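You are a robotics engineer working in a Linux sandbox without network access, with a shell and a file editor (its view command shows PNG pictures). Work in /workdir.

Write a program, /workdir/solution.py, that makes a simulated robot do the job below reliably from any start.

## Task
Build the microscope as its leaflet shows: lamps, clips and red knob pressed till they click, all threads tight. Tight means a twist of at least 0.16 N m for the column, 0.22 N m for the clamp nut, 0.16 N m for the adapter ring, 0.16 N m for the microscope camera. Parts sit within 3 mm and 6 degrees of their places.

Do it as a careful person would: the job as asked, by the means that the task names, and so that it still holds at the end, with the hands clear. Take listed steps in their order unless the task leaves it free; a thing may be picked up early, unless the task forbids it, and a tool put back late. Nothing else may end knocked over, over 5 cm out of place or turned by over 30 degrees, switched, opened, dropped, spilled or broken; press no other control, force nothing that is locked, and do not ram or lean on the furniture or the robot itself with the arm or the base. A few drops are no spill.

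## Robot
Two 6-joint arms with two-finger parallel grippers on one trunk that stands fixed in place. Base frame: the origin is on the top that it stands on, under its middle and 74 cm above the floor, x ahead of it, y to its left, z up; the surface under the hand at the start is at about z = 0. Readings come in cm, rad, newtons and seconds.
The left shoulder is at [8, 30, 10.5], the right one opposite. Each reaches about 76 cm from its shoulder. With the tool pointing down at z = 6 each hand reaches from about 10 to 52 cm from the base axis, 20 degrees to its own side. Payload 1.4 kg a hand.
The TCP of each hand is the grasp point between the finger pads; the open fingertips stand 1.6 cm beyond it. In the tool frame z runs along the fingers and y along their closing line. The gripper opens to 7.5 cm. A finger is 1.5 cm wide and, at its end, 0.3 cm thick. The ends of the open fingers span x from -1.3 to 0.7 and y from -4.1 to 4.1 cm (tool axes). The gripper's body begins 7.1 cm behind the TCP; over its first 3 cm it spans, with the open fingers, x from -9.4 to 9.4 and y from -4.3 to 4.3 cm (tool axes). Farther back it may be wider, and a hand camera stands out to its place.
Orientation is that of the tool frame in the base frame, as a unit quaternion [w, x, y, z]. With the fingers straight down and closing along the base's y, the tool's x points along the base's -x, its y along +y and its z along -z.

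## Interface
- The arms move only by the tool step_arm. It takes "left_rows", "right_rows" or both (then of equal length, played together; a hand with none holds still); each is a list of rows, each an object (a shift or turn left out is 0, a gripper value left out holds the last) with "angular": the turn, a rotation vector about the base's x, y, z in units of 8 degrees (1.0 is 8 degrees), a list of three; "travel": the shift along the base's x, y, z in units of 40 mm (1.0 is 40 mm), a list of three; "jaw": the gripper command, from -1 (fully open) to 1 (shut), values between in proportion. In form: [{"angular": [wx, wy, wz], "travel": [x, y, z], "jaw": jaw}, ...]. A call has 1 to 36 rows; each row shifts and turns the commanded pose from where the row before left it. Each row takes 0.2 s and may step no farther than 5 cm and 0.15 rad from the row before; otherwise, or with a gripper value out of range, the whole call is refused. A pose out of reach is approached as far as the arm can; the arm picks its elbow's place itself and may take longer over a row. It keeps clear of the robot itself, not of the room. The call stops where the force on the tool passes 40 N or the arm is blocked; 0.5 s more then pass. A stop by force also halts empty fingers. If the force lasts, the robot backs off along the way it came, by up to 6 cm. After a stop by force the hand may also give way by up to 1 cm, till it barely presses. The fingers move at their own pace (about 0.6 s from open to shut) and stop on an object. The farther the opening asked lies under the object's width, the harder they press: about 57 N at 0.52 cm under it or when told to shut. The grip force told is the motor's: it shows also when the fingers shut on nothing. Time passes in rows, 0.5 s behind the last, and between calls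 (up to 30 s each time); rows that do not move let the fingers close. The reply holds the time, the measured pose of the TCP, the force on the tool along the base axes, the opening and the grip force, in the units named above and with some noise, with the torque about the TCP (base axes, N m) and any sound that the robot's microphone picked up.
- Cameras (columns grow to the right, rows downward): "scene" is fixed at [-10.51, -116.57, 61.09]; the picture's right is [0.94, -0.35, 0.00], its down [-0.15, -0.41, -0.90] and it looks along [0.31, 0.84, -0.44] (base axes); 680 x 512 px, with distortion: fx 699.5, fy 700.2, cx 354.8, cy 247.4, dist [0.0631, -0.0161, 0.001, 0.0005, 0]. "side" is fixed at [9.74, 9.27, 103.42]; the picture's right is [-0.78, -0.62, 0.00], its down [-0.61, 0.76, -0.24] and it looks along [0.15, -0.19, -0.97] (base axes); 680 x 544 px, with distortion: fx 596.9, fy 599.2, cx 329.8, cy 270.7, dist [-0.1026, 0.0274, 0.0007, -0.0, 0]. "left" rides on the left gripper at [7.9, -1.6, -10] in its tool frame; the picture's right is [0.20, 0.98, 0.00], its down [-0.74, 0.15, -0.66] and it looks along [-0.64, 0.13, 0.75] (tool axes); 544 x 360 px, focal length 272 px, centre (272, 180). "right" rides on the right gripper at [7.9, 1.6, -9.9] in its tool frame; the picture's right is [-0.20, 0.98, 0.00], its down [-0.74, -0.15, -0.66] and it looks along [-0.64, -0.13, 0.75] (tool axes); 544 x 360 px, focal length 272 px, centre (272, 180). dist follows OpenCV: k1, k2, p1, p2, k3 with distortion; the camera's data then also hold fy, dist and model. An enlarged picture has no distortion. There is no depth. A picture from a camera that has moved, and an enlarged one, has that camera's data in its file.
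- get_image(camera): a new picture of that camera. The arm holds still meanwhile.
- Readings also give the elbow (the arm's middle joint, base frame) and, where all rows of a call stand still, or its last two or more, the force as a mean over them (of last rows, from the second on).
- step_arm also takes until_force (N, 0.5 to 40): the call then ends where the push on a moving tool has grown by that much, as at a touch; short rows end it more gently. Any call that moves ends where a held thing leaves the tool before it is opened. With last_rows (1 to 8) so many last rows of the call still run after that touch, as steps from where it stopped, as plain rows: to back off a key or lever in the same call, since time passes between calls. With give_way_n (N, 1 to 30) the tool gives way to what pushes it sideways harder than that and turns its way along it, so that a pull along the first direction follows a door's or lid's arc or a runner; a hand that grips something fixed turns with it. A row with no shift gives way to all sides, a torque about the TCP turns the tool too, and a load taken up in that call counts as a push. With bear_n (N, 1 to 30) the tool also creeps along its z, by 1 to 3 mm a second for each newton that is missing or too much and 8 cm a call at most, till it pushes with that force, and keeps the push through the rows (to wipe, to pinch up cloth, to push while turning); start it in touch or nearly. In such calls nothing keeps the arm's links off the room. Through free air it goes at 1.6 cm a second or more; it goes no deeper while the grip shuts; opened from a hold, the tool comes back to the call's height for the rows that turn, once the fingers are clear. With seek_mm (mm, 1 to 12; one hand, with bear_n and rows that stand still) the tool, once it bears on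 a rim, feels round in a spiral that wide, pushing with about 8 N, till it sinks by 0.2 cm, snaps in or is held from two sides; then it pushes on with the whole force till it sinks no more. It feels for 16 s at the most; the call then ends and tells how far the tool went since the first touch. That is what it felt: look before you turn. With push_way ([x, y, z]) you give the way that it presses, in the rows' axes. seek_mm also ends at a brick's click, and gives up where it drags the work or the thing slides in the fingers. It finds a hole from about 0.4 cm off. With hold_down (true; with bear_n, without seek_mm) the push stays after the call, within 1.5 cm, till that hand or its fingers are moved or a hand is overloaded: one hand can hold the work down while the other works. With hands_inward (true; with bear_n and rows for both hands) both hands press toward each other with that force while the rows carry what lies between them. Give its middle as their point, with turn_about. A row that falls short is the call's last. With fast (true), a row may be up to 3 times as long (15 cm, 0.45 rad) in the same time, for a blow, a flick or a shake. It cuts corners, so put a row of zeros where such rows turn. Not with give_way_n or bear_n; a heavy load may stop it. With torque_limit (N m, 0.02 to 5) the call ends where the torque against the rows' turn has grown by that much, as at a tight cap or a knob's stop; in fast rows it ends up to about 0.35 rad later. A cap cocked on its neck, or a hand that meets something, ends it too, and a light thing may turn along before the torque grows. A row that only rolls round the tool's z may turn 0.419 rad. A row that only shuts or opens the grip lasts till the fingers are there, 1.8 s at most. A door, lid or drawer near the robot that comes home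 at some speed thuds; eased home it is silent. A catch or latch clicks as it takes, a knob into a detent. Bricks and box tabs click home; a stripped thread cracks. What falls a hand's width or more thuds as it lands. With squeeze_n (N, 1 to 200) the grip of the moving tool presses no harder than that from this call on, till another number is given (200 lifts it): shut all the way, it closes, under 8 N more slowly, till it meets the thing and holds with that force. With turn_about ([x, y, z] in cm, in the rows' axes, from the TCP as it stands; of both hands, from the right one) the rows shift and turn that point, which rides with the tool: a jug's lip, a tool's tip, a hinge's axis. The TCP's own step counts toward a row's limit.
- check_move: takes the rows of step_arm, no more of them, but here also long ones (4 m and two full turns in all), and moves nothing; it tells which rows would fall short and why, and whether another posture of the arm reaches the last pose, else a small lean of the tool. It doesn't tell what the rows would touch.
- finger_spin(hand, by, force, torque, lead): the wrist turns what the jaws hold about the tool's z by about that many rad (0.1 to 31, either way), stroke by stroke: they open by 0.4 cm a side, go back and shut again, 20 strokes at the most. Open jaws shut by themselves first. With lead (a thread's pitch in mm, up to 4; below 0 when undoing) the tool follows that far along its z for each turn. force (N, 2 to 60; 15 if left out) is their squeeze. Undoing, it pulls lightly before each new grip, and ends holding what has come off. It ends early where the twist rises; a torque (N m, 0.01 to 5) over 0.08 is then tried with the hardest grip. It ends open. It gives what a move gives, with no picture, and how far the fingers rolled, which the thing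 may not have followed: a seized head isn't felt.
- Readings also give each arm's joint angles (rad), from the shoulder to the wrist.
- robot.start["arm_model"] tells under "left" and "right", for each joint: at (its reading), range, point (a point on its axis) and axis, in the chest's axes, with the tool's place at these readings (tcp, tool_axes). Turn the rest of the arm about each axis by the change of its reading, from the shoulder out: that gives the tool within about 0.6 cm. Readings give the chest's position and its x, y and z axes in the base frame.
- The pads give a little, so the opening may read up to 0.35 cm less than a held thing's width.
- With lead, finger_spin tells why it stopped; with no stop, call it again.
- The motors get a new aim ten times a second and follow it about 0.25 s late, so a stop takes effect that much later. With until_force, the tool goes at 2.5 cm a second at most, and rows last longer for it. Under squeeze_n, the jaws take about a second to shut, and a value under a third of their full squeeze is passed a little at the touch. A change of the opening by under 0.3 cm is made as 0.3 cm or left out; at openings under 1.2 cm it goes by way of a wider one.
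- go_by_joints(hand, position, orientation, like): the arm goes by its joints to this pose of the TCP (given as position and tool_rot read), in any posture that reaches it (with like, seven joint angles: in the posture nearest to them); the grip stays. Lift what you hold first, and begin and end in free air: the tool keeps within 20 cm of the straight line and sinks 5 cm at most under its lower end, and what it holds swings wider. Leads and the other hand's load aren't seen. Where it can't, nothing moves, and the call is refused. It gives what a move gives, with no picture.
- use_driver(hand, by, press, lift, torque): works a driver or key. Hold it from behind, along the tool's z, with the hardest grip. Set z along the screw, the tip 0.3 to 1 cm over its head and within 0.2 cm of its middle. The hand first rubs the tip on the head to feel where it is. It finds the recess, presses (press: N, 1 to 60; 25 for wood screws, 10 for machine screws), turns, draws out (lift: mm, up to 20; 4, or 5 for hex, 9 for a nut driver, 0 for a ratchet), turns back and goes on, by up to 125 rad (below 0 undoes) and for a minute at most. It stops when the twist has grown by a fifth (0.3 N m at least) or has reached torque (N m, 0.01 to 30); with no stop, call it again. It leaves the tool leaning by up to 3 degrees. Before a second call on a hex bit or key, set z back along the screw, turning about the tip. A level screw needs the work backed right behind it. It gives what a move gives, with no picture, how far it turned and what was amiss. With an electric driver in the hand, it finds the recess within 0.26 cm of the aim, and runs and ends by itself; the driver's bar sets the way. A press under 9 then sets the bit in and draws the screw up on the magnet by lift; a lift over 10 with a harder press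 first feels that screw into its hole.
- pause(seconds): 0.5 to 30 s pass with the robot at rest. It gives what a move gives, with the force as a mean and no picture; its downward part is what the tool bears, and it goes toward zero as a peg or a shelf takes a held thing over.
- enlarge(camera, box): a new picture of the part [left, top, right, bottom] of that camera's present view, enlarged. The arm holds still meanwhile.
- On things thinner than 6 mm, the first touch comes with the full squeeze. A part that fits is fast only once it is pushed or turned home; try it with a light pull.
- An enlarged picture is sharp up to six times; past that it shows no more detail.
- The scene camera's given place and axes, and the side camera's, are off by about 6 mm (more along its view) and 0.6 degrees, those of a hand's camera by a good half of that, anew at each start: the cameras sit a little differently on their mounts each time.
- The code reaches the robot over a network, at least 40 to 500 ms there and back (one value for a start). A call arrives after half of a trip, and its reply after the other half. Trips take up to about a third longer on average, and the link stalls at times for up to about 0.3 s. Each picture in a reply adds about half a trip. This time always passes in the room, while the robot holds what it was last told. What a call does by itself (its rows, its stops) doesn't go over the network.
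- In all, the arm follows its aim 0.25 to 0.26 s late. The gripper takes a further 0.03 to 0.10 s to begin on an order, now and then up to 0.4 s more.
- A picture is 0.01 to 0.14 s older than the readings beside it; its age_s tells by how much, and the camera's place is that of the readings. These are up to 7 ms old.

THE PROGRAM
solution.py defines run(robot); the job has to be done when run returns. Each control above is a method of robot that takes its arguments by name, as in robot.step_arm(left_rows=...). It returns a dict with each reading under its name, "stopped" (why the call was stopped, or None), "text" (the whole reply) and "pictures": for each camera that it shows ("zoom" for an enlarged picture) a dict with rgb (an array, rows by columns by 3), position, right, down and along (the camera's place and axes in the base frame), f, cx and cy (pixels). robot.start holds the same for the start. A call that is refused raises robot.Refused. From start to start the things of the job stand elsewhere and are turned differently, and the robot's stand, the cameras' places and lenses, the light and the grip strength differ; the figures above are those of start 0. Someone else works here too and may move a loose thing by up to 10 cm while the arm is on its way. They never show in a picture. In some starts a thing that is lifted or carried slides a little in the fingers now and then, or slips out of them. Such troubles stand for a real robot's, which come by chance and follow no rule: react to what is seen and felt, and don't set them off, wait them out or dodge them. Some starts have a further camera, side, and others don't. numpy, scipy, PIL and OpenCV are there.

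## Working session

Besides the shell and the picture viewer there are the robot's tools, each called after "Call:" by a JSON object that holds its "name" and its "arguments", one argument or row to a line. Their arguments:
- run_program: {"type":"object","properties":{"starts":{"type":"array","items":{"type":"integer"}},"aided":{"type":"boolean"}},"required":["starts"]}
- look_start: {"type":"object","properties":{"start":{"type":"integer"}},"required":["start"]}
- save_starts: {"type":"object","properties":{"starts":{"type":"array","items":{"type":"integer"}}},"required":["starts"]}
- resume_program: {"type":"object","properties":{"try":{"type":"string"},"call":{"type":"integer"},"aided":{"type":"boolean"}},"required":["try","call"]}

Start 0 reads:
time: 0.0
left_position: [39.78, 29.63, 12.41]
left_tool_rot: [-0.009, -0.001, 1.0, -0.003]
left_ft_force: [0.7, -0.7, 0.3]
left_ft_torque: [0.03, 0.0, 0.03]
left_finger_gap: 7.49
left_finger_force: 0.2
left_joint angles: [0.007, 0.45, 0.0, 1.276, 1.433, 1.564, 0.009]
left_elbow: [19.51, 29.89, 34.31]
right_position: [39.83, -29.85, 12.88]
right_tool_rot: [-0.01, 0.0, 1.0, 0.004]
right_ft_force: [0.5, -1.1, 0.0]
right_ft_torque: [0.02, -0.02, 0.01]
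right_finger_gap: 7.49
right_finger_force: 0.2
right_joint angles: [0.0, 0.456, 0.0, 1.251, 1.454, 1.562, 0.0]
right_elbow: [19.58, -30.0, 34.21]
chest position: [0.01, 0.0, 10.52]
chest axes: [[1.0, 0.0, 0.0], [0.0, 1.0, 0.0], [0.0, 0.0, 1.0]]
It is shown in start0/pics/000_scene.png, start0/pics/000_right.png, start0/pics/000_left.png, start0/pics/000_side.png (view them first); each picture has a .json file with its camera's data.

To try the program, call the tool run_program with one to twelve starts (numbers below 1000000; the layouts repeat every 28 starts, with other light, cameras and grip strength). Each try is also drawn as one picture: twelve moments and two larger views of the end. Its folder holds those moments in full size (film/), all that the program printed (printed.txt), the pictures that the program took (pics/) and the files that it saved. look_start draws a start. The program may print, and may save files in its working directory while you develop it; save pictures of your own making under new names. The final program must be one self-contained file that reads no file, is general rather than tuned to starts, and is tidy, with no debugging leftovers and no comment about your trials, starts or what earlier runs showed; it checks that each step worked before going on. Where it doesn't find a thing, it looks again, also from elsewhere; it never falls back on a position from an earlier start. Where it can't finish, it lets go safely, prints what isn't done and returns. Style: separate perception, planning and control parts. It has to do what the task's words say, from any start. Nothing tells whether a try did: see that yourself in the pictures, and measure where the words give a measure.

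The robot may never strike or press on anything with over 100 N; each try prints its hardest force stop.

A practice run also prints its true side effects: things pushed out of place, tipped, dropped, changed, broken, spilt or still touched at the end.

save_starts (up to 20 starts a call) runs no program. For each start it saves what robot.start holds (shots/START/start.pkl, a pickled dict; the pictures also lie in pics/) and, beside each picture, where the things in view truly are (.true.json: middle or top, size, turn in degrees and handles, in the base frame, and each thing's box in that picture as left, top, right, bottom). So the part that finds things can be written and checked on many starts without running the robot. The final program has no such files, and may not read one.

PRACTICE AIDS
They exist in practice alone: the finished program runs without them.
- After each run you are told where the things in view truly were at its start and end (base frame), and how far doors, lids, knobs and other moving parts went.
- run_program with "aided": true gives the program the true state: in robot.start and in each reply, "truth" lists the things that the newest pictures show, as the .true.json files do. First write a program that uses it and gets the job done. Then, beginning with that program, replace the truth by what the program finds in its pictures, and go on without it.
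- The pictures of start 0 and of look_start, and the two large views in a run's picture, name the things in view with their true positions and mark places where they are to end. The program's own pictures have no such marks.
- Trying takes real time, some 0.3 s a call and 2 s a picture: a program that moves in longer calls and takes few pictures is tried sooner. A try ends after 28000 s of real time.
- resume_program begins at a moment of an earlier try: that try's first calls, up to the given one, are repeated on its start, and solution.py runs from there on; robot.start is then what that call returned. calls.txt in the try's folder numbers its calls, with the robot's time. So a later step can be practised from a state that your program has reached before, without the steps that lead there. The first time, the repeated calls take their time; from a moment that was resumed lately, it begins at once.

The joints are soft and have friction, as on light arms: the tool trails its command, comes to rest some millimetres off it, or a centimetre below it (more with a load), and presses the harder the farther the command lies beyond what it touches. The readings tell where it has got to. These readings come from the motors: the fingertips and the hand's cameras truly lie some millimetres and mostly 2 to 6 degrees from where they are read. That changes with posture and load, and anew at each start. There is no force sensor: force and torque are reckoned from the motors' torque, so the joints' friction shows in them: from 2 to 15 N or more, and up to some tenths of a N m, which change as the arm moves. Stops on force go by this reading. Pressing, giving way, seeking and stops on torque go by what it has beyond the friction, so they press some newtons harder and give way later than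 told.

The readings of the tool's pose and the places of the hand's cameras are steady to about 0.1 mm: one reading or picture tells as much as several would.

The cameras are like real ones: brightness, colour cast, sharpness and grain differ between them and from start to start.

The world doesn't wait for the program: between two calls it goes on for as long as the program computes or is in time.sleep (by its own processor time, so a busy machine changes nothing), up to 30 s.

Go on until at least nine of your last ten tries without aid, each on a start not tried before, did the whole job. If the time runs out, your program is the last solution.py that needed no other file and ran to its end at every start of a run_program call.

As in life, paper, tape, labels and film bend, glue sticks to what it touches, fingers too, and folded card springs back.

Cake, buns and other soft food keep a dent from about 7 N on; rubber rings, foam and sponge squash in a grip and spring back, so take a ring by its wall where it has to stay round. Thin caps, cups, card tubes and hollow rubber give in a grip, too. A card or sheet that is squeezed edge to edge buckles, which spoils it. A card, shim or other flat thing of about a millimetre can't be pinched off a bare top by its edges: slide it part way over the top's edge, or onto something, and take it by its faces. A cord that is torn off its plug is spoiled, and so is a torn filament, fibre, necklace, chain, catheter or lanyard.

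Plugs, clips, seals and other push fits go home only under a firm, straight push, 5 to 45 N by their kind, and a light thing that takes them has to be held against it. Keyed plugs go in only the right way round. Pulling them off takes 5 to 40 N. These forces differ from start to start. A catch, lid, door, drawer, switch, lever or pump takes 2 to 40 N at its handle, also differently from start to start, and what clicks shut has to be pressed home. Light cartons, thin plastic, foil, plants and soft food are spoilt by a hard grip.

```bash
cd /workdir; ls -laR . | head -50; cat start0/pics/*.json; nproc; free -g; python3 -V; pip list 2>/dev/null
```

```text
.:
total 16
drwxr-xr-x  4 agent agent 4096 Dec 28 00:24 .
drwxr-xr-x 22 root  root  4096 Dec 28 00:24 ..
drwxr-xr-x  2 agent agent 4096 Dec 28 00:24 pics
drwxr-xr-x  3 agent agent 4096 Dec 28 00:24 start0

./pics:
total 8
drwxr-xr-x 2 agent agent 4096 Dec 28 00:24 .
drwxr-xr-x 4 agent agent 4096 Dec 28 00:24 ..

./start0:
total 12
drwxr-xr-x 3 agent agent 4096 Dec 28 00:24 .
drwxr-xr-x 4 agent agent 4096 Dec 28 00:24 ..
drwxr-xr-x 2 agent agent 4096 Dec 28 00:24 pics

./start0/pics:
total 1520
drwxr-xr-x 2 agent agent   4096 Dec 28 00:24 .
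drwxr-xr-x 3 agent agent   4096 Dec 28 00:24 ..
-rw-r--r-- 1 agent agent    193 Jan  1  1970 000_left.json
-rw-r--r-- 1 agent agent 240268 Jan  1  1970 000_left.png
-rw-r--r-- 1 agent agent    196 Jan  1  1970 000_right.json
-rw-r--r-- 1 agent agent 263751 Jan  1  1970 000_right.png
-rw-r--r-- 1 agent agent    273 Jan  1  1970 000_scene.json
-rw-r--r-- 1 agent agent 443856 Jan  1  1970 000_scene.png
-rw-r--r-- 1 agent agent    270 Jan  1  1970 000_side.json
-rw-r--r-- 1 agent agent 577031 Jan  1  1970 000_side.png
{"position": [32.0, 28.0, 22.63], "right": [-0.2047, 0.9788, -0.0032], "down": [0.7494, 0.1589, 0.6428], "along": [0.6297, 0.1293, -0.766], "f": 272.4, "cx": 272.0, "cy": 180.0, "age_s": 0.042}{"position": [31.98, -28.42, 22.97], "right": [0.2026, 0.9792, 0.0037], "down": [0.7505, -0.1576, 0.6417], "along": [0.629, -0.1273, -0.7669], "f": 272.4, "cx": 272.0, "cy": 180.0, "age_s": 0.039}{"position": [-10.51, -116.57, 61.09], "right": [0.9374, -0.3481, 0.0], "down": [-0.1528, -0.4115, -0.8985], "along": [0.3128, 0.8423, -0.439], "f": 699.5, "cx": 354.8, "cy": 247.4, "fy": 700.2, "dist": [0.0631, -0.0161, 0.001, 0.0005, 0], "model": "radial", "age_s": 0.08}{"position": [9.74, 9.27, 103.42], "right": [-0.7816, -0.6238, 0.0], "down": [-0.6058, 0.759, -0.2386], "along": [0.1488, -0.1865, -0.9711], "f": 596.9, "cx": 329.8, "cy": 270.7, "fy": 599.2, "dist": [-0.1026, 0.0274, 0.0007, -0.0, 0], "model": "radial", "age_s": 0.085}2
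               total        used        free      shared  buff/cache   available
Mem:               3           0           3           0           0           3
Swap:              0           0           0
Python 3.13.15
```

View /workdir/start0/pics/000_scene.png

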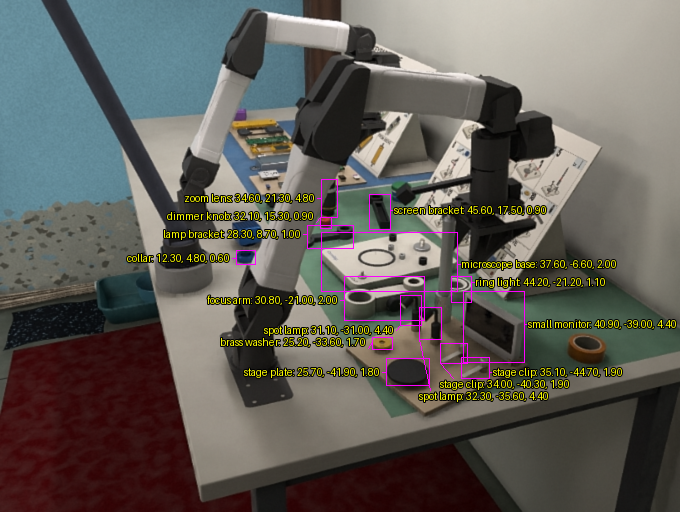

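View /workdir/start0/pics/000_side.png

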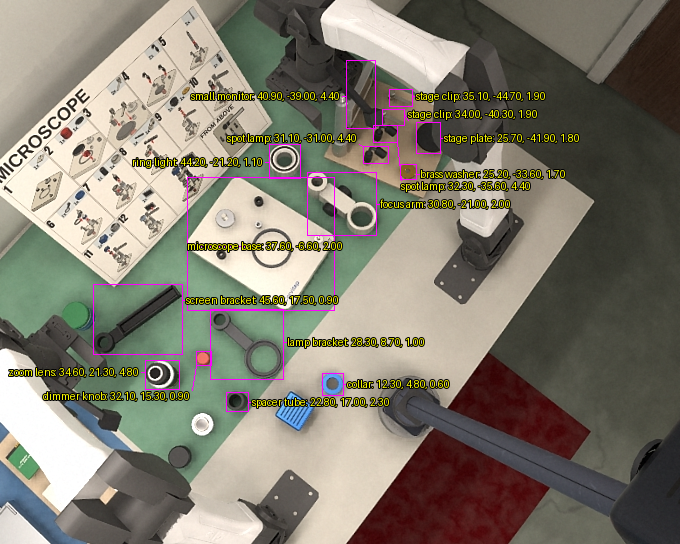

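View /workdir/start0/pics/000_left.png

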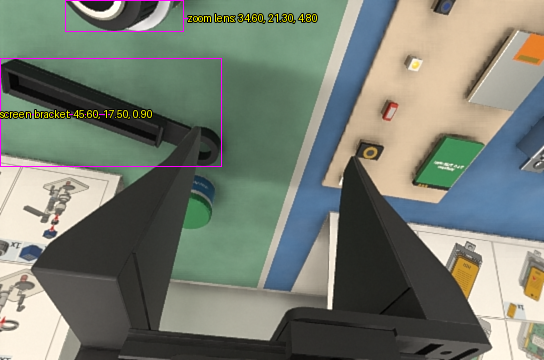

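View /workdir/start0/pics/000_right.png

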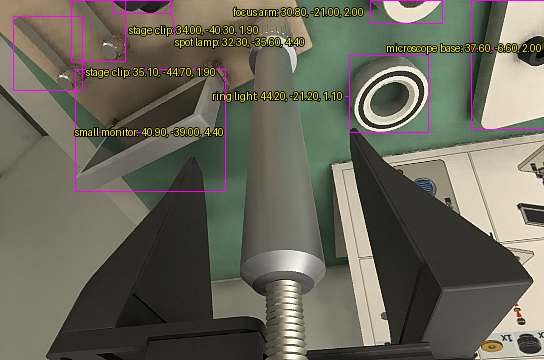

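Call:
{"name": "save_starts", "arguments": {
  "starts": [0,1,2,3,4,5,6,7,8,9,10,11,12,13]
}}

```text
shots/0: start.pkl, pics/000_scene.true.json, pics/000_right.true.json, pics/000_left.true.json, pics/000_side.true.json
shots/1: start.pkl, pics/000_scene.true.json, pics/000_right.true.json, pics/000_left.true.json, pics/000_side.true.json
shots/2: start.pkl, pics/000_scene.true.json, pics/000_right.true.json, pics/000_left.true.json, pics/000_side.true.json
shots/3: start.pkl, pics/000_scene.true.json, pics/000_right.true.json, pics/000_left.true.json, pics/000_side.true.json
shots/4: start.pkl, pics/000_scene.true.json, pics/000_right.true.json, pics/000_left.true.json, pics/000_side.true.json
shots/5: start.pkl, pics/000_scene.true.json, pics/000_right.true.json, pics/000_left.true.json, pics/000_side.true.json
shots/6: start.pkl, pics/000_scene.true.json, pics/000_right.true.json, pics/000_left.true.json, pics/000_side.true.json
shots/7: start.pkl, pics/000_scene.true.json, pics/000_right.true.json, pics/000_left.true.json, pics/000_side.true.json
shots/8: start.pkl, pics/000_scene.true.json, pics/000_right.true.json, pics/000_left.true.json, pics/000_side.true.json
shots/9: start.pkl, pics/000_scene.true.json, pics/000_right.true.json, pics/000_left.true.json, pics/000_side.true.json
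shots/10: start.pkl, pics/000_scene.true.json, pics/000_right.true.json, pics/000_left.true.json, pics/000_side.true.json
shots/11: start.pkl, pics/000_scene.true.json, pics/000_right.true.json, pics/000_left.true.json, pics/000_side.true.json
shots/12: start.pkl, pics/000_scene.true.json, pics/000_right.true.json, pics/000_left.true.json, pics/000_side.true.json
shots/13: start.pkl, pics/000_scene.true.json, pics/000_right.true.json, pics/000_left.true.json, pics/000_side.true.json
```

```bash
cd /workdir; for c in scene side left right; do echo == $c; cat shots/0/pics/000_$c.true.json; echo; done; python3 -c "
import pickle
s=pickle.load(open('shots/0/start.pkl','rb'))
for k,v in s.items():
    if k=='pictures':
        for c,p in v.items(): print(c,{a:(b.shape if a=='rgb' else b) for a,b in p.items()})
    else: print(k,':',v)
"
```

```text
== scene
{"time_s": 0.0, "things": [{"name": "microscope base", "centre": [37.6, -6.6, 2.0], "size": [16.0, 22.0, 4.0], "yaw": -84.0, "tilt": 0, "foot_top_z": [0.0, 4.0], "box": [321, 232, 457, 291]}, {"name": "stage plate", "centre": [25.7, -41.9, 1.8], "size": [6.0, 6.0, 0.6], "yaw": -75.0, "tilt": 0, "foot_top_z": [1.5, 2.1], "box": [386, 358, 429, 385]}, {"name": "collar", "centre": [12.3, 4.8, 0.6], "size": [3.6, 3.4, 1.2], "yaw": -98.0, "tilt": 0, "foot_top_z": [0.0, 1.2], "box": [236, 250, 255, 264]}, {"name": "lamp bracket", "centre": [28.3, 8.7, 1.0], "size": [6.6, 14.8, 2.0], "yaw": -92.0, "tilt": 0, "foot_top_z": [0.0, 2.0], "box": [307, 225, 353, 248]}, {"name": "ring light", "centre": [44.2, -21.2, 1.1], "size": [5.6, 5.5, 2.2], "yaw": -75.0, "tilt": 0, "foot_top_z": [0.0, 2.2], "box": [451, 276, 471, 302]}, {"name": "spacer tube", "centre": [22.8, 17.0, 2.3], "size": [3.0, 2.9, 4.5], "yaw": -99.0, "tilt": 0, "foot_top_z":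 [0.0, 4.5]}, {"name": "focus arm", "centre": [30.8, -21.0, 2.0], "size": [5.6, 14.3, 4.0], "yaw": -89.0, "tilt": 0, "foot_top_z": [0.0, 4.0], "box": [344, 276, 424, 320]}, {"name": "screen bracket", "centre": [45.6, 17.5, 0.9], "size": [17.1, 3.2, 1.8], "yaw": -104.0, "tilt": 0, "foot_top_z": [0.0, 1.8], "box": [369, 194, 390, 229]}, {"name": "brass washer", "centre": [25.2, -33.6, 1.7], "size": [3.0, 3.0, 0.3], "yaw": -75.0, "tilt": 0, "foot_top_z": [1.5, 1.8], "box": [372, 337, 392, 349]}, {"name": "zoom lens", "centre": [34.6, 21.3, 4.8], "size": [4.4, 4.4, 9.5], "yaw": -89.0, "tilt": 0, "foot_top_z": [0.0, 9.5], "box": [321, 179, 337, 217]}, {"name": "small monitor", "centre": [40.9, -39.0, 4.4], "size": [11.0, 1.4, 7.2], "yaw": -75.0, "tilt": 0, "foot_top_z": [0.8, 8.0], "box": [463, 291, 524, 362]}, {"name": "stage clip", "centre": [34.0, -40.3, 1.9], "size": [1.1, 4.8, 2.0], "yaw": -75.0, "tilt": 0, "foot_top_z": [0.9, 2.9], "box": [440, 343, 467, 363]}, {"name": "spot lamp", "centre": [31.1, -31.0, 4.4], "size": [1.5, 3.8, 6.8], "yaw": -75.0, "tilt": 3, "foot_top_z": [0.9, 7.9], "box": [400, 295, 421, 325]}, {"name": "stage clip", "centre": [35.1, -44.7, 1.9], "size": [1.1, 4.8, 2.0], "yaw": -75.0, "tilt": 0, "foot_top_z": [0.9, 2.9], "box": [461, 357, 489, 378]}, {"name": "spot lamp", "centre": [32.3, -35.6, 4.4], "size": [1.5, 3.8, 6.8], "yaw": -75.0, "tilt": 3, "foot_top_z": [0.9, 7.9], "box": [419, 307, 441, 339]}, {"name": "dimmer knob", "centre": [32.1, 15.3, 0.9], "size": [2.2, 2.2, 1.7], "yaw": -65.0, "tilt": 0, "foot_top_z": [0.0, 1.7], "box": [320, 217, 331, 228]}]}
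== side
{"time_s": 0.0, "things": [{"name": "microscope base", "centre": [37.6, -6.6, 2.0], "size": [16.0, 22.0, 4.0], "yaw": -84.0, "tilt": 0, "foot_top_z": [0.0, 4.0], "box": [187, 177, 334, 310]}, {"name": "stage plate", "centre": [25.7, -41.9, 1.8], "size": [6.0, 6.0, 0.6], "yaw": -75.0, "tilt": 0, "foot_top_z": [1.5, 2.1], "box": [416, 122, 440, 153]}, {"name": "collar", "centre": [12.3, 4.8, 0.6], "size": [3.6, 3.4, 1.2], "yaw": -98.0, "tilt": 0, "foot_top_z": [0.0, 1.2], "box": [322, 373, 343, 395]}, {"name": "lamp bracket", "centre": [28.3, 8.7, 1.0], "size": [6.6, 14.8, 2.0], "yaw": -92.0, "tilt": 0, "foot_top_z": [0.0, 2.0], "box": [210, 309, 283, 379]}, {"name": "ring light", "centre": [44.2, -21.2, 1.1], "size": [5.6, 5.5, 2.2], "yaw": -75.0, "tilt": 0, "foot_top_z": [0.0, 2.2], "box": [269, 144, 300, 178]}, {"name": "spacer tube", "centre": [22.8, 17.0, 2.3], "size": [3.0, 2.9, 4.5], "yaw": -99.0, "tilt": 0, "foot_top_z": [0.0, 4.5], "box": [226, 392, 248, 411]}, {"name": "focus arm", "centre": [30.8, -21.0, 2.0], "size": [5.6, 14.3, 4.0], "yaw": -89.0, "tilt": 0, "foot_top_z": [0.0, 4.0], "box": [307, 172, 376, 235]}, {"name": "screen bracket", "centre": [45.6, 17.5, 0.9], "size": [17.1, 3.2, 1.8], "yaw": -104.0, "tilt": 0, "foot_top_z": [0.0, 1.8], "box": [93, 284, 182, 354]}, {"name": "brass washer", "centre": [25.2, -33.6, 1.7], "size": [3.0, 3.0, 0.3], "yaw": -75.0, "tilt": 0, "foot_top_z": [1.5, 1.8], "box": [400, 164, 416, 179]}, {"name": "zoom lens", "centre": [34.6, 21.3, 4.8], "size": [4.4, 4.4, 9.5], "yaw": -89.0, "tilt": 0, "foot_top_z": [0.0, 9.5], "box": [145, 360, 179, 389]}, {"name": "small monitor", "centre": [40.9, -39.0, 4.4], "size": [11.0, 1.4, 7.2], "yaw": -75.0, "tilt": 0, "foot_top_z": [0.8, 8.0], "box": [346, 60, 375, 128]}, {"name":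 "stage clip", "centre": [34.0, -40.3, 1.9], "size": [1.1, 4.8, 2.0], "yaw": -75.0, "tilt": 0, "foot_top_z": [0.9, 2.9], "box": [382, 109, 404, 125]}, {"name": "spot lamp", "centre": [31.1, -31.0, 4.4], "size": [1.5, 3.8, 6.8], "yaw": -75.0, "tilt": 3, "foot_top_z": [0.9, 7.9], "box": [363, 146, 388, 163]}, {"name": "stage clip", "centre": [35.1, -44.7, 1.9], "size": [1.1, 4.8, 2.0], "yaw": -75.0, "tilt": 0, "foot_top_z": [0.9, 2.9], "box": [389, 89, 412, 106]}, {"name": "spot lamp", "centre": [32.3, -35.6, 4.4], "size": [1.5, 3.8, 6.8], "yaw": -75.0, "tilt": 3, "foot_top_z": [0.9, 7.9], "box": [373, 125, 397, 142]}, {"name": "dimmer knob", "centre": [32.1, 15.3, 0.9], "size": [2.2, 2.2, 1.7], "yaw": -65.0, "tilt": 0, "foot_top_z": [0.0, 1.7], "box": [196, 351, 211, 365]}]}
== left
{"time_s": 0.0, "things": [{"name": "microscope base", "centre": [37.6, -6.6, 2.0], "size": [16.0, 22.0, 4.0], "yaw": -84.0, "tilt": 0, "foot_top_z": [0.0, 4.0]}, {"name": "stage plate", "centre": [25.7, -41.9, 1.8], "size": [6.0, 6.0, 0.6], "yaw": -75.0, "tilt": 0, "foot_top_z": [1.5, 2.1]}, {"name": "collar", "centre": [12.3, 4.8, 0.6], "size": [3.6, 3.4, 1.2], "yaw": -98.0, "tilt": 0, "foot_top_z": [0.0, 1.2]}, {"name": "lamp bracket", "centre": [28.3, 8.7, 1.0], "size": [6.6, 14.8, 2.0], "yaw": -92.0, "tilt": 0, "foot_top_z": [0.0, 2.0]}, {"name": "ring light", "centre": [44.2, -21.2, 1.1], "size": [5.6, 5.5, 2.2], "yaw": -75.0, "tilt": 0, "foot_top_z": [0.0, 2.2]}, {"name": "spacer tube", "centre": [22.8, 17.0, 2.3], "size": [3.0, 2.9, 4.5], "yaw": -99.0, "tilt": 0, "foot_top_z": [0.0, 4.5]}, {"name": "focus arm", "centre": [30.8, -21.0, 2.0], "size": [5.6, 14.3, 4.0], "yaw": -89.0, "tilt": 0, "foot_top_z": [0.0, 4.0]}, {"name": "screen bracket", "centre": [45.6, 17.5, 0.9], "size": [17.1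, 3.2, 1.8], "yaw": -104.0, "tilt": 0, "foot_top_z": [0.0, 1.8], "box": [0, 58, 221, 166]}, {"name": "brass washer", "centre": [25.2, -33.6, 1.7], "size": [3.0, 3.0, 0.3], "yaw": -75.0, "tilt": 0, "foot_top_z": [1.5, 1.8]}, {"name": "zoom lens", "centre": [34.6, 21.3, 4.8], "size": [4.4, 4.4, 9.5], "yaw": -89.0, "tilt": 0, "foot_top_z": [0.0, 9.5], "box": [65, 0, 183, 31]}, {"name": "small monitor", "centre": [40.9, -39.0, 4.4], "size": [11.0, 1.4, 7.2], "yaw": -75.0, "tilt": 0, "foot_top_z": [0.8, 8.0]}, {"name": "stage clip", "centre": [34.0, -40.3, 1.9], "size": [1.1, 4.8, 2.0], "yaw": -75.0, "tilt": 0, "foot_top_z": [0.9, 2.9]}, {"name": "spot lamp", "centre": [31.1, -31.0, 4.4], "size": [1.5, 3.8, 6.8], "yaw": -75.0, "tilt": 3, "foot_top_z": [0.9, 7.9]}, {"name": "stage clip", "centre": [35.1, -44.7, 1.9], "size": [1.1, 4.8, 2.0], "yaw": -75.0, "tilt": 0, "foot_top_z": [0.9, 2.9]}, {"name": "spot lamp", "centre": [32.3, -35.6, 4.4], "size": [1.5, 3.8, 6.8], "yaw": -75.0, "tilt": 3, "foot_top_z": [0.9, 7.9]}, {"name": "dimmer knob", "centre": [32.1, 15.3, 0.9], "size": [2.2, 2.2, 1.7], "yaw": -65.0, "tilt": 0, "foot_top_z": [0.0, 1.7]}]}
== right
{"time_s": 0.0, "things": [{"name": "microscope base", "centre": [37.6, -6.6, 2.0], "size": [16.0, 22.0, 4.0], "yaw": -84.0, "tilt": 0, "foot_top_z": [0.0, 4.0], "box": [471, 0, 544, 129]}, {"name": "stage plate", "centre": [25.7, -41.9, 1.8], "size": [6.0, 6.0, 0.6], "yaw": -75.0, "tilt": 0, "foot_top_z": [1.5, 2.1]}, {"name": "collar", "centre": [12.3, 4.8, 0.6], "size": [3.6, 3.4, 1.2], "yaw": -98.0, "tilt": 0, "foot_top_z": [0.0, 1.2]}, {"name": "lamp bracket", "centre": [28.3, 8.7, 1.0], "size": [6.6, 14.8, 2.0], "yaw": -92.0, "tilt": 0, "foot_top_z": [0.0, 2.0]}, {"name": "ring light", "centre": [44.2, -21.2, 1.1], "size":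 [5.6, 5.5, 2.2], "yaw": -75.0, "tilt": 0, "foot_top_z": [0.0, 2.2], "box": [349, 55, 428, 132]}, {"name": "spacer tube", "centre": [22.8, 17.0, 2.3], "size": [3.0, 2.9, 4.5], "yaw": -99.0, "tilt": 0, "foot_top_z": [0.0, 4.5]}, {"name": "focus arm", "centre": [30.8, -21.0, 2.0], "size": [5.6, 14.3, 4.0], "yaw": -89.0, "tilt": 0, "foot_top_z": [0.0, 4.0], "box": [370, 0, 442, 23]}, {"name": "screen bracket", "centre": [45.6, 17.5, 0.9], "size": [17.1, 3.2, 1.8], "yaw": -104.0, "tilt": 0, "foot_top_z": [0.0, 1.8]}, {"name": "brass washer", "centre": [25.2, -33.6, 1.7], "size": [3.0, 3.0, 0.3], "yaw": -75.0, "tilt": 0, "foot_top_z": [1.5, 1.8]}, {"name": "zoom lens", "centre": [34.6, 21.3, 4.8], "size": [4.4, 4.4, 9.5], "yaw": -89.0, "tilt": 0, "foot_top_z": [0.0, 9.5]}, {"name": "small monitor", "centre": [40.9, -39.0, 4.4], "size": [11.0, 1.4, 7.2], "yaw": -75.0, "tilt": 0, "foot_top_z": [0.8, 8.0], "box": [75, 69, 225, 191]}, {"name": "stage clip", "centre": [34.0, -40.3, 1.9], "size": [1.1, 4.8, 2.0], "yaw": -75.0, "tilt": 0, "foot_top_z": [0.9, 2.9], "box": [71, 0, 125, 61]}, {"name": "spot lamp", "centre": [31.1, -31.0, 4.4], "size": [1.5, 3.8, 6.8], "yaw": -75.0, "tilt": 3, "foot_top_z": [0.9, 7.9]}, {"name": "stage clip", "centre": [35.1, -44.7, 1.9], "size": [1.1, 4.8, 2.0], "yaw": -75.0, "tilt": 0, "foot_top_z": [0.9, 2.9], "box": [13, 16, 82, 90]}, {"name": "spot lamp", "centre": [32.3, -35.6, 4.4], "size": [1.5, 3.8, 6.8], "yaw": -75.0, "tilt": 3, "foot_top_z": [0.9, 7.9], "box": [112, 0, 171, 13]}, {"name": "dimmer knob", "centre": [32.1, 15.3, 0.9], "size": [2.2, 2.2, 1.7], "yaw": -65.0, "tilt": 0, "foot_top_z": [0.0, 1.7]}]}
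stopped : None
text : time: 0.0
left_position: [39.78, 29.63, 12.41]
left_tool_rot: [-0.009, -0.001, 1.0, -0.003]
left_ft_force: [0.7, -0.7, 0.3]
left_ft_torque: [0.03, 0.0, 0.03]
left_finger_gap: 7.49
left_finger_force: 0.2
left_joint angles: [0.007, 0.45, 0.0, 1.276, 1.433, 1.564, 0.009]
left_elbow: [19.51, 29.89, 34.31]
right_position: [39.83, -29.85, 12.88]
right_tool_rot: [-0.01, 0.0, 1.0, 0.004]
right_ft_force: [0.5, -1.1, 0.0]
right_ft_torque: [0.02, -0.02, 0.01]
right_finger_gap: 7.49
right_finger_force: 0.2
right_joint angles: [0.0, 0.456, 0.0, 1.251, 1.454, 1.562, 0.0]
right_elbow: [19.58, -30.0, 34.21]
chest position: [0.01, 0.0, 10.52]
chest axes: [[1.0, 0.0, 0.0], [0.0, 1.0, 0.0], [0.0, 0.0, 1.0]]
time : 0.0
left_position : [39.78, 29.63, 12.41]
left_tool_rot : [-0.009, -0.001, 1.0, -0.003]
left_ft_force : [0.7, -0.7, 0.3]
left_ft_torque : [0.03, 0.0, 0.03]
left_finger_gap : 7.49
left_finger_force : 0.2
left_joint angles : [0.007, 0.45, 0.0, 1.276, 1.433, 1.564, 0.009]
left_elbow : [19.51, 29.89, 34.31]
right_position : [39.83, -29.85, 12.88]
right_tool_rot : [-0.01, 0.0, 1.0, 0.004]
right_ft_force : [0.5, -1.1, 0.0]
right_ft_torque : [0.02, -0.02, 0.01]
right_finger_gap : 7.49
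right_finger_force : 0.2
right_joint angles : [0.0, 0.456, 0.0, 1.251, 1.454, 1.562, 0.0]
right_elbow : [19.58, -30.0, 34.21]
chest position : [0.01, 0.0, 10.52]
chest axes : [[1.0, 0.0, 0.0], [0.0, 1.0, 0.0], [0.0, 0.0, 1.0]]
scene {'position': array([ -10.51, -116.57,   61.09]), 'right': array([ 0.9374, -0.3481,  0.    ]), 'down': array([-0.1528, -0.4115, -0.8985]), 'along': array([ 0.3128,  0.8423, -0.439 ]), 'f': 699.5, 'cx': 354.8, 'cy': 247.4, 'fy': 700.2, 'dist': array([ 0.0631, -0.0161,  0.001 ,  0.0005,  0.    ]), 'model': 'radial', 'age_s': 0.08, 'rgb': (512, 680, 3)}
right {'position': array([ 31.98, -28.42,  22.97]), 'right': array([0.2026, 0.9792, 0.0037]), 'down': array([ 0.7505, -0.1576,  0.6417]), 'along': array([ 0.629 , -0.1273, -0.7669]), 'f': 272.4, 'cx': 272.0, 'cy': 180.0, 'age_s': 0.039, 'rgb': (360, 544, 3)}
left {'position': array([32.  , 28.  , 22.63]), 'right': array([-0.2047,  0.9788, -0.0032]), 'down': array([0.7494, 0.1589, 0.6428]), 'along': array([ 0.6297,  0.1293, -0.766 ]), 'f': 272.4, 'cx': 272.0, 'cy': 180.0, 'age_s': 0.042, 'rgb': (360, 544, 3)}
side {'position': array([  9.74,   9.27, 103.42]), 'right': array([-0.7816, -0.6238,  0.    ]), 'down': array([-0.6058,  0.759 , -0.2386]), 'along': array([ 0.1488, -0.1865, -0.9711]), 'f': 596.9, 'cx': 329.8, 'cy': 270.7, 'fy': 599.2, 'dist': array([-0.1026,  0.0274,  0.0007, -0.    ,  0.    ]), 'model': 'radial', 'age_s': 0.085, 'rgb': (544, 680, 3)}
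arm_model : {'left': {'at': [0.00681, 0.45082, 0.0, 1.27653, 1.43222, 1.56416, 0.00785], 'range': [[-2.58309, 3.01942], [-1.53589, 2.05949], [0.0, 0.0], [0.03491, 3.05433], [-1.53589, 1.53589], [0.03491, 3.10669], [-2.05949, 2.05949]], 'point': [[6.0, 30.0, -4.09], [8.0, 29.98, 0.0], [8.0, 29.98, 0.0], [19.5, 29.91, 23.77], [44.64, 29.74, 25.87], [48.45, 29.71, 18.4], [44.44, 29.72, 14.94]], 'axis': [[0.0, 0.0, -1.0], [0.0068, 1.0, 0.0], [0.0, 0.0, 0.0], [0.0068, 1.0, 0.0], [0.0068, 1.0, 0.0], [0.9998, -0.0068, -0.0181], [0.0181, 0.0065, 0.9998]], 'slides': [False, False, False, False, False, False, False], 'tcp': [39.8, 29.63, 1.92], 'tool_axes': [[-0.9998, -0.0012, 0.0181], [-0.0013, 1.0, -0.0065], [-0.0181, -0.0065, -0.9998]]}, 'right': {'at': [0.00052, 0.45553, 0.0, 1.2514, 1.45386, 1.56277, 0.0007], 'range': [[-2.58309, 3.01942], [-1.53589, 2.05949], [0.0, 0.0], [0.03491, 3.05433], [-1.53589, 1.53589], [0.03491, 3.10669], [-2.05949, 2.05949]], 'point': [[6.0, -30.0, -4.09], [8.0, -30.0, 0.0], [8.0, -30.0, 0.0], [19.61, -29.99, 23.71], [44.7, -29.98, 26.33], [48.51, -29.98, 18.86], [44.49, -29.95, 15.41]], 'axis': [[0.0, 0.0, 1.0], [-0.0006, 1.0, 0.0], [0.0, 0.0, 0.0], [-0.0006, 1.0, 0.0], [-0.0006, 1.0, 0.0], [-0.9998, -0.0006, 0.0191], [-0.0191, 0.0079, -0.9998]], 'slides': [False, False, False, False, False, False, False], 'tcp': [39.84, -29.85, 2.39], 'tool_axes': [[-0.9998, 0.0001, 0.0191], [0.0003, 1.0, 0.0079], [-0.0191, 0.0079, -0.9998]]}}
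```

Call:
{"name": "save_starts", "arguments": {
  "starts": [14,15,16,17,18,19,20,21,22,23,24,25,26,27]
}}

```text
shots/14: start.pkl, pics/000_scene.true.json, pics/000_right.true.json, pics/000_left.true.json, pics/000_side.true.json
shots/15: start.pkl, pics/000_scene.true.json, pics/000_right.true.json, pics/000_left.true.json, pics/000_side.true.json
shots/16: start.pkl, pics/000_scene.true.json, pics/000_right.true.json, pics/000_left.true.json, pics/000_side.true.json
shots/17: start.pkl, pics/000_scene.true.json, pics/000_right.true.json, pics/000_left.true.json, pics/000_side.true.json
shots/18: start.pkl, pics/000_scene.true.json, pics/000_right.true.json, pics/000_left.true.json, pics/000_side.true.json
shots/19: start.pkl, pics/000_scene.true.json, pics/000_right.true.json, pics/000_left.true.json, pics/000_side.true.json
shots/20: start.pkl, pics/000_scene.true.json, pics/000_right.true.json, pics/000_left.true.json, pics/000_side.true.json
shots/21: start.pkl, pics/000_scene.true.json, pics/000_right.true.json, pics/000_left.true.json, pics/000_side.true.json
shots/22: start.pkl, pics/000_scene.true.json, pics/000_right.true.json, pics/000_left.true.json, pics/000_side.true.json
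shots/23: start.pkl, pics/000_scene.true.json, pics/000_right.true.json, pics/000_left.true.json, pics/000_side.true.json
shots/24: start.pkl, pics/000_scene.true.json, pics/000_right.true.json, pics/000_left.true.json, pics/000_side.true.json
shots/25: start.pkl, pics/000_scene.true.json, pics/000_right.true.json, pics/000_left.true.json, pics/000_side.true.json
shots/26: start.pkl, pics/000_scene.true.json, pics/000_right.true.json, pics/000_left.true.json, pics/000_side.true.json
shots/27: start.pkl, pics/000_scene.true.json, pics/000_right.true.json, pics/000_left.true.json, pics/000_side.true.json
```

```bash
cd /workdir; mkdir -p v; cat > mont.py <<'E'
import sys, cv2, numpy as np
def mont(files, cols, scale=1.0, labels=None):
    ims=[]
    for i,f in enumerate(files):
        im=cv2.imread(f) if isinstance(f,str) else f
        if im is None: im=np.zeros((100,100,3),np.uint8)
        if scale!=1: im=cv2.resize(im,None,fx=scale,fy=scale,interpolation=cv2.INTER_AREA if scale<1 else cv2.INTER_CUBIC)
        im=im.copy()
        lab=labels[i] if labels else (f[-28:] if isinstance(f,str) else str(i))
        cv2.putText(im,lab,(3,14),0,0.45,(0,255,255),1)
        ims.append(im)
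    h=max(i.shape[0] for i in ims); w=max(i.shape[1] for i in ims)
    rows=(len(ims)+cols-1)//cols
    out=np.zeros((rows*h,cols*w,3),np.uint8)
    for k,im in enumerate(ims):
        r,c=divmod(k,cols); out[r*h:r*h+im.shape[0],c*w:c*w+im.shape[1]]=im
    return out
if __name__=='__main__':
    cv2.imwrite(sys.argv[1],mont(sys.argv[4:],int(sys.argv[2]),float(sys.argv[3])))
E
for i in $(seq 0 13); do ls shots/$i/pics | grep -c side; done | xargs
python3 mont.py v/a.png 3 0.9 shots/{1,2,3,4,5,6}/pics/000_scene.png;python3 mont.py v/b.png 3 0.9 shots/{1,2,3,4,5,6}/pics/000_side.png
```

```text
3 3 3 3 3 3 3 3 3 3 3 3 3 3
```

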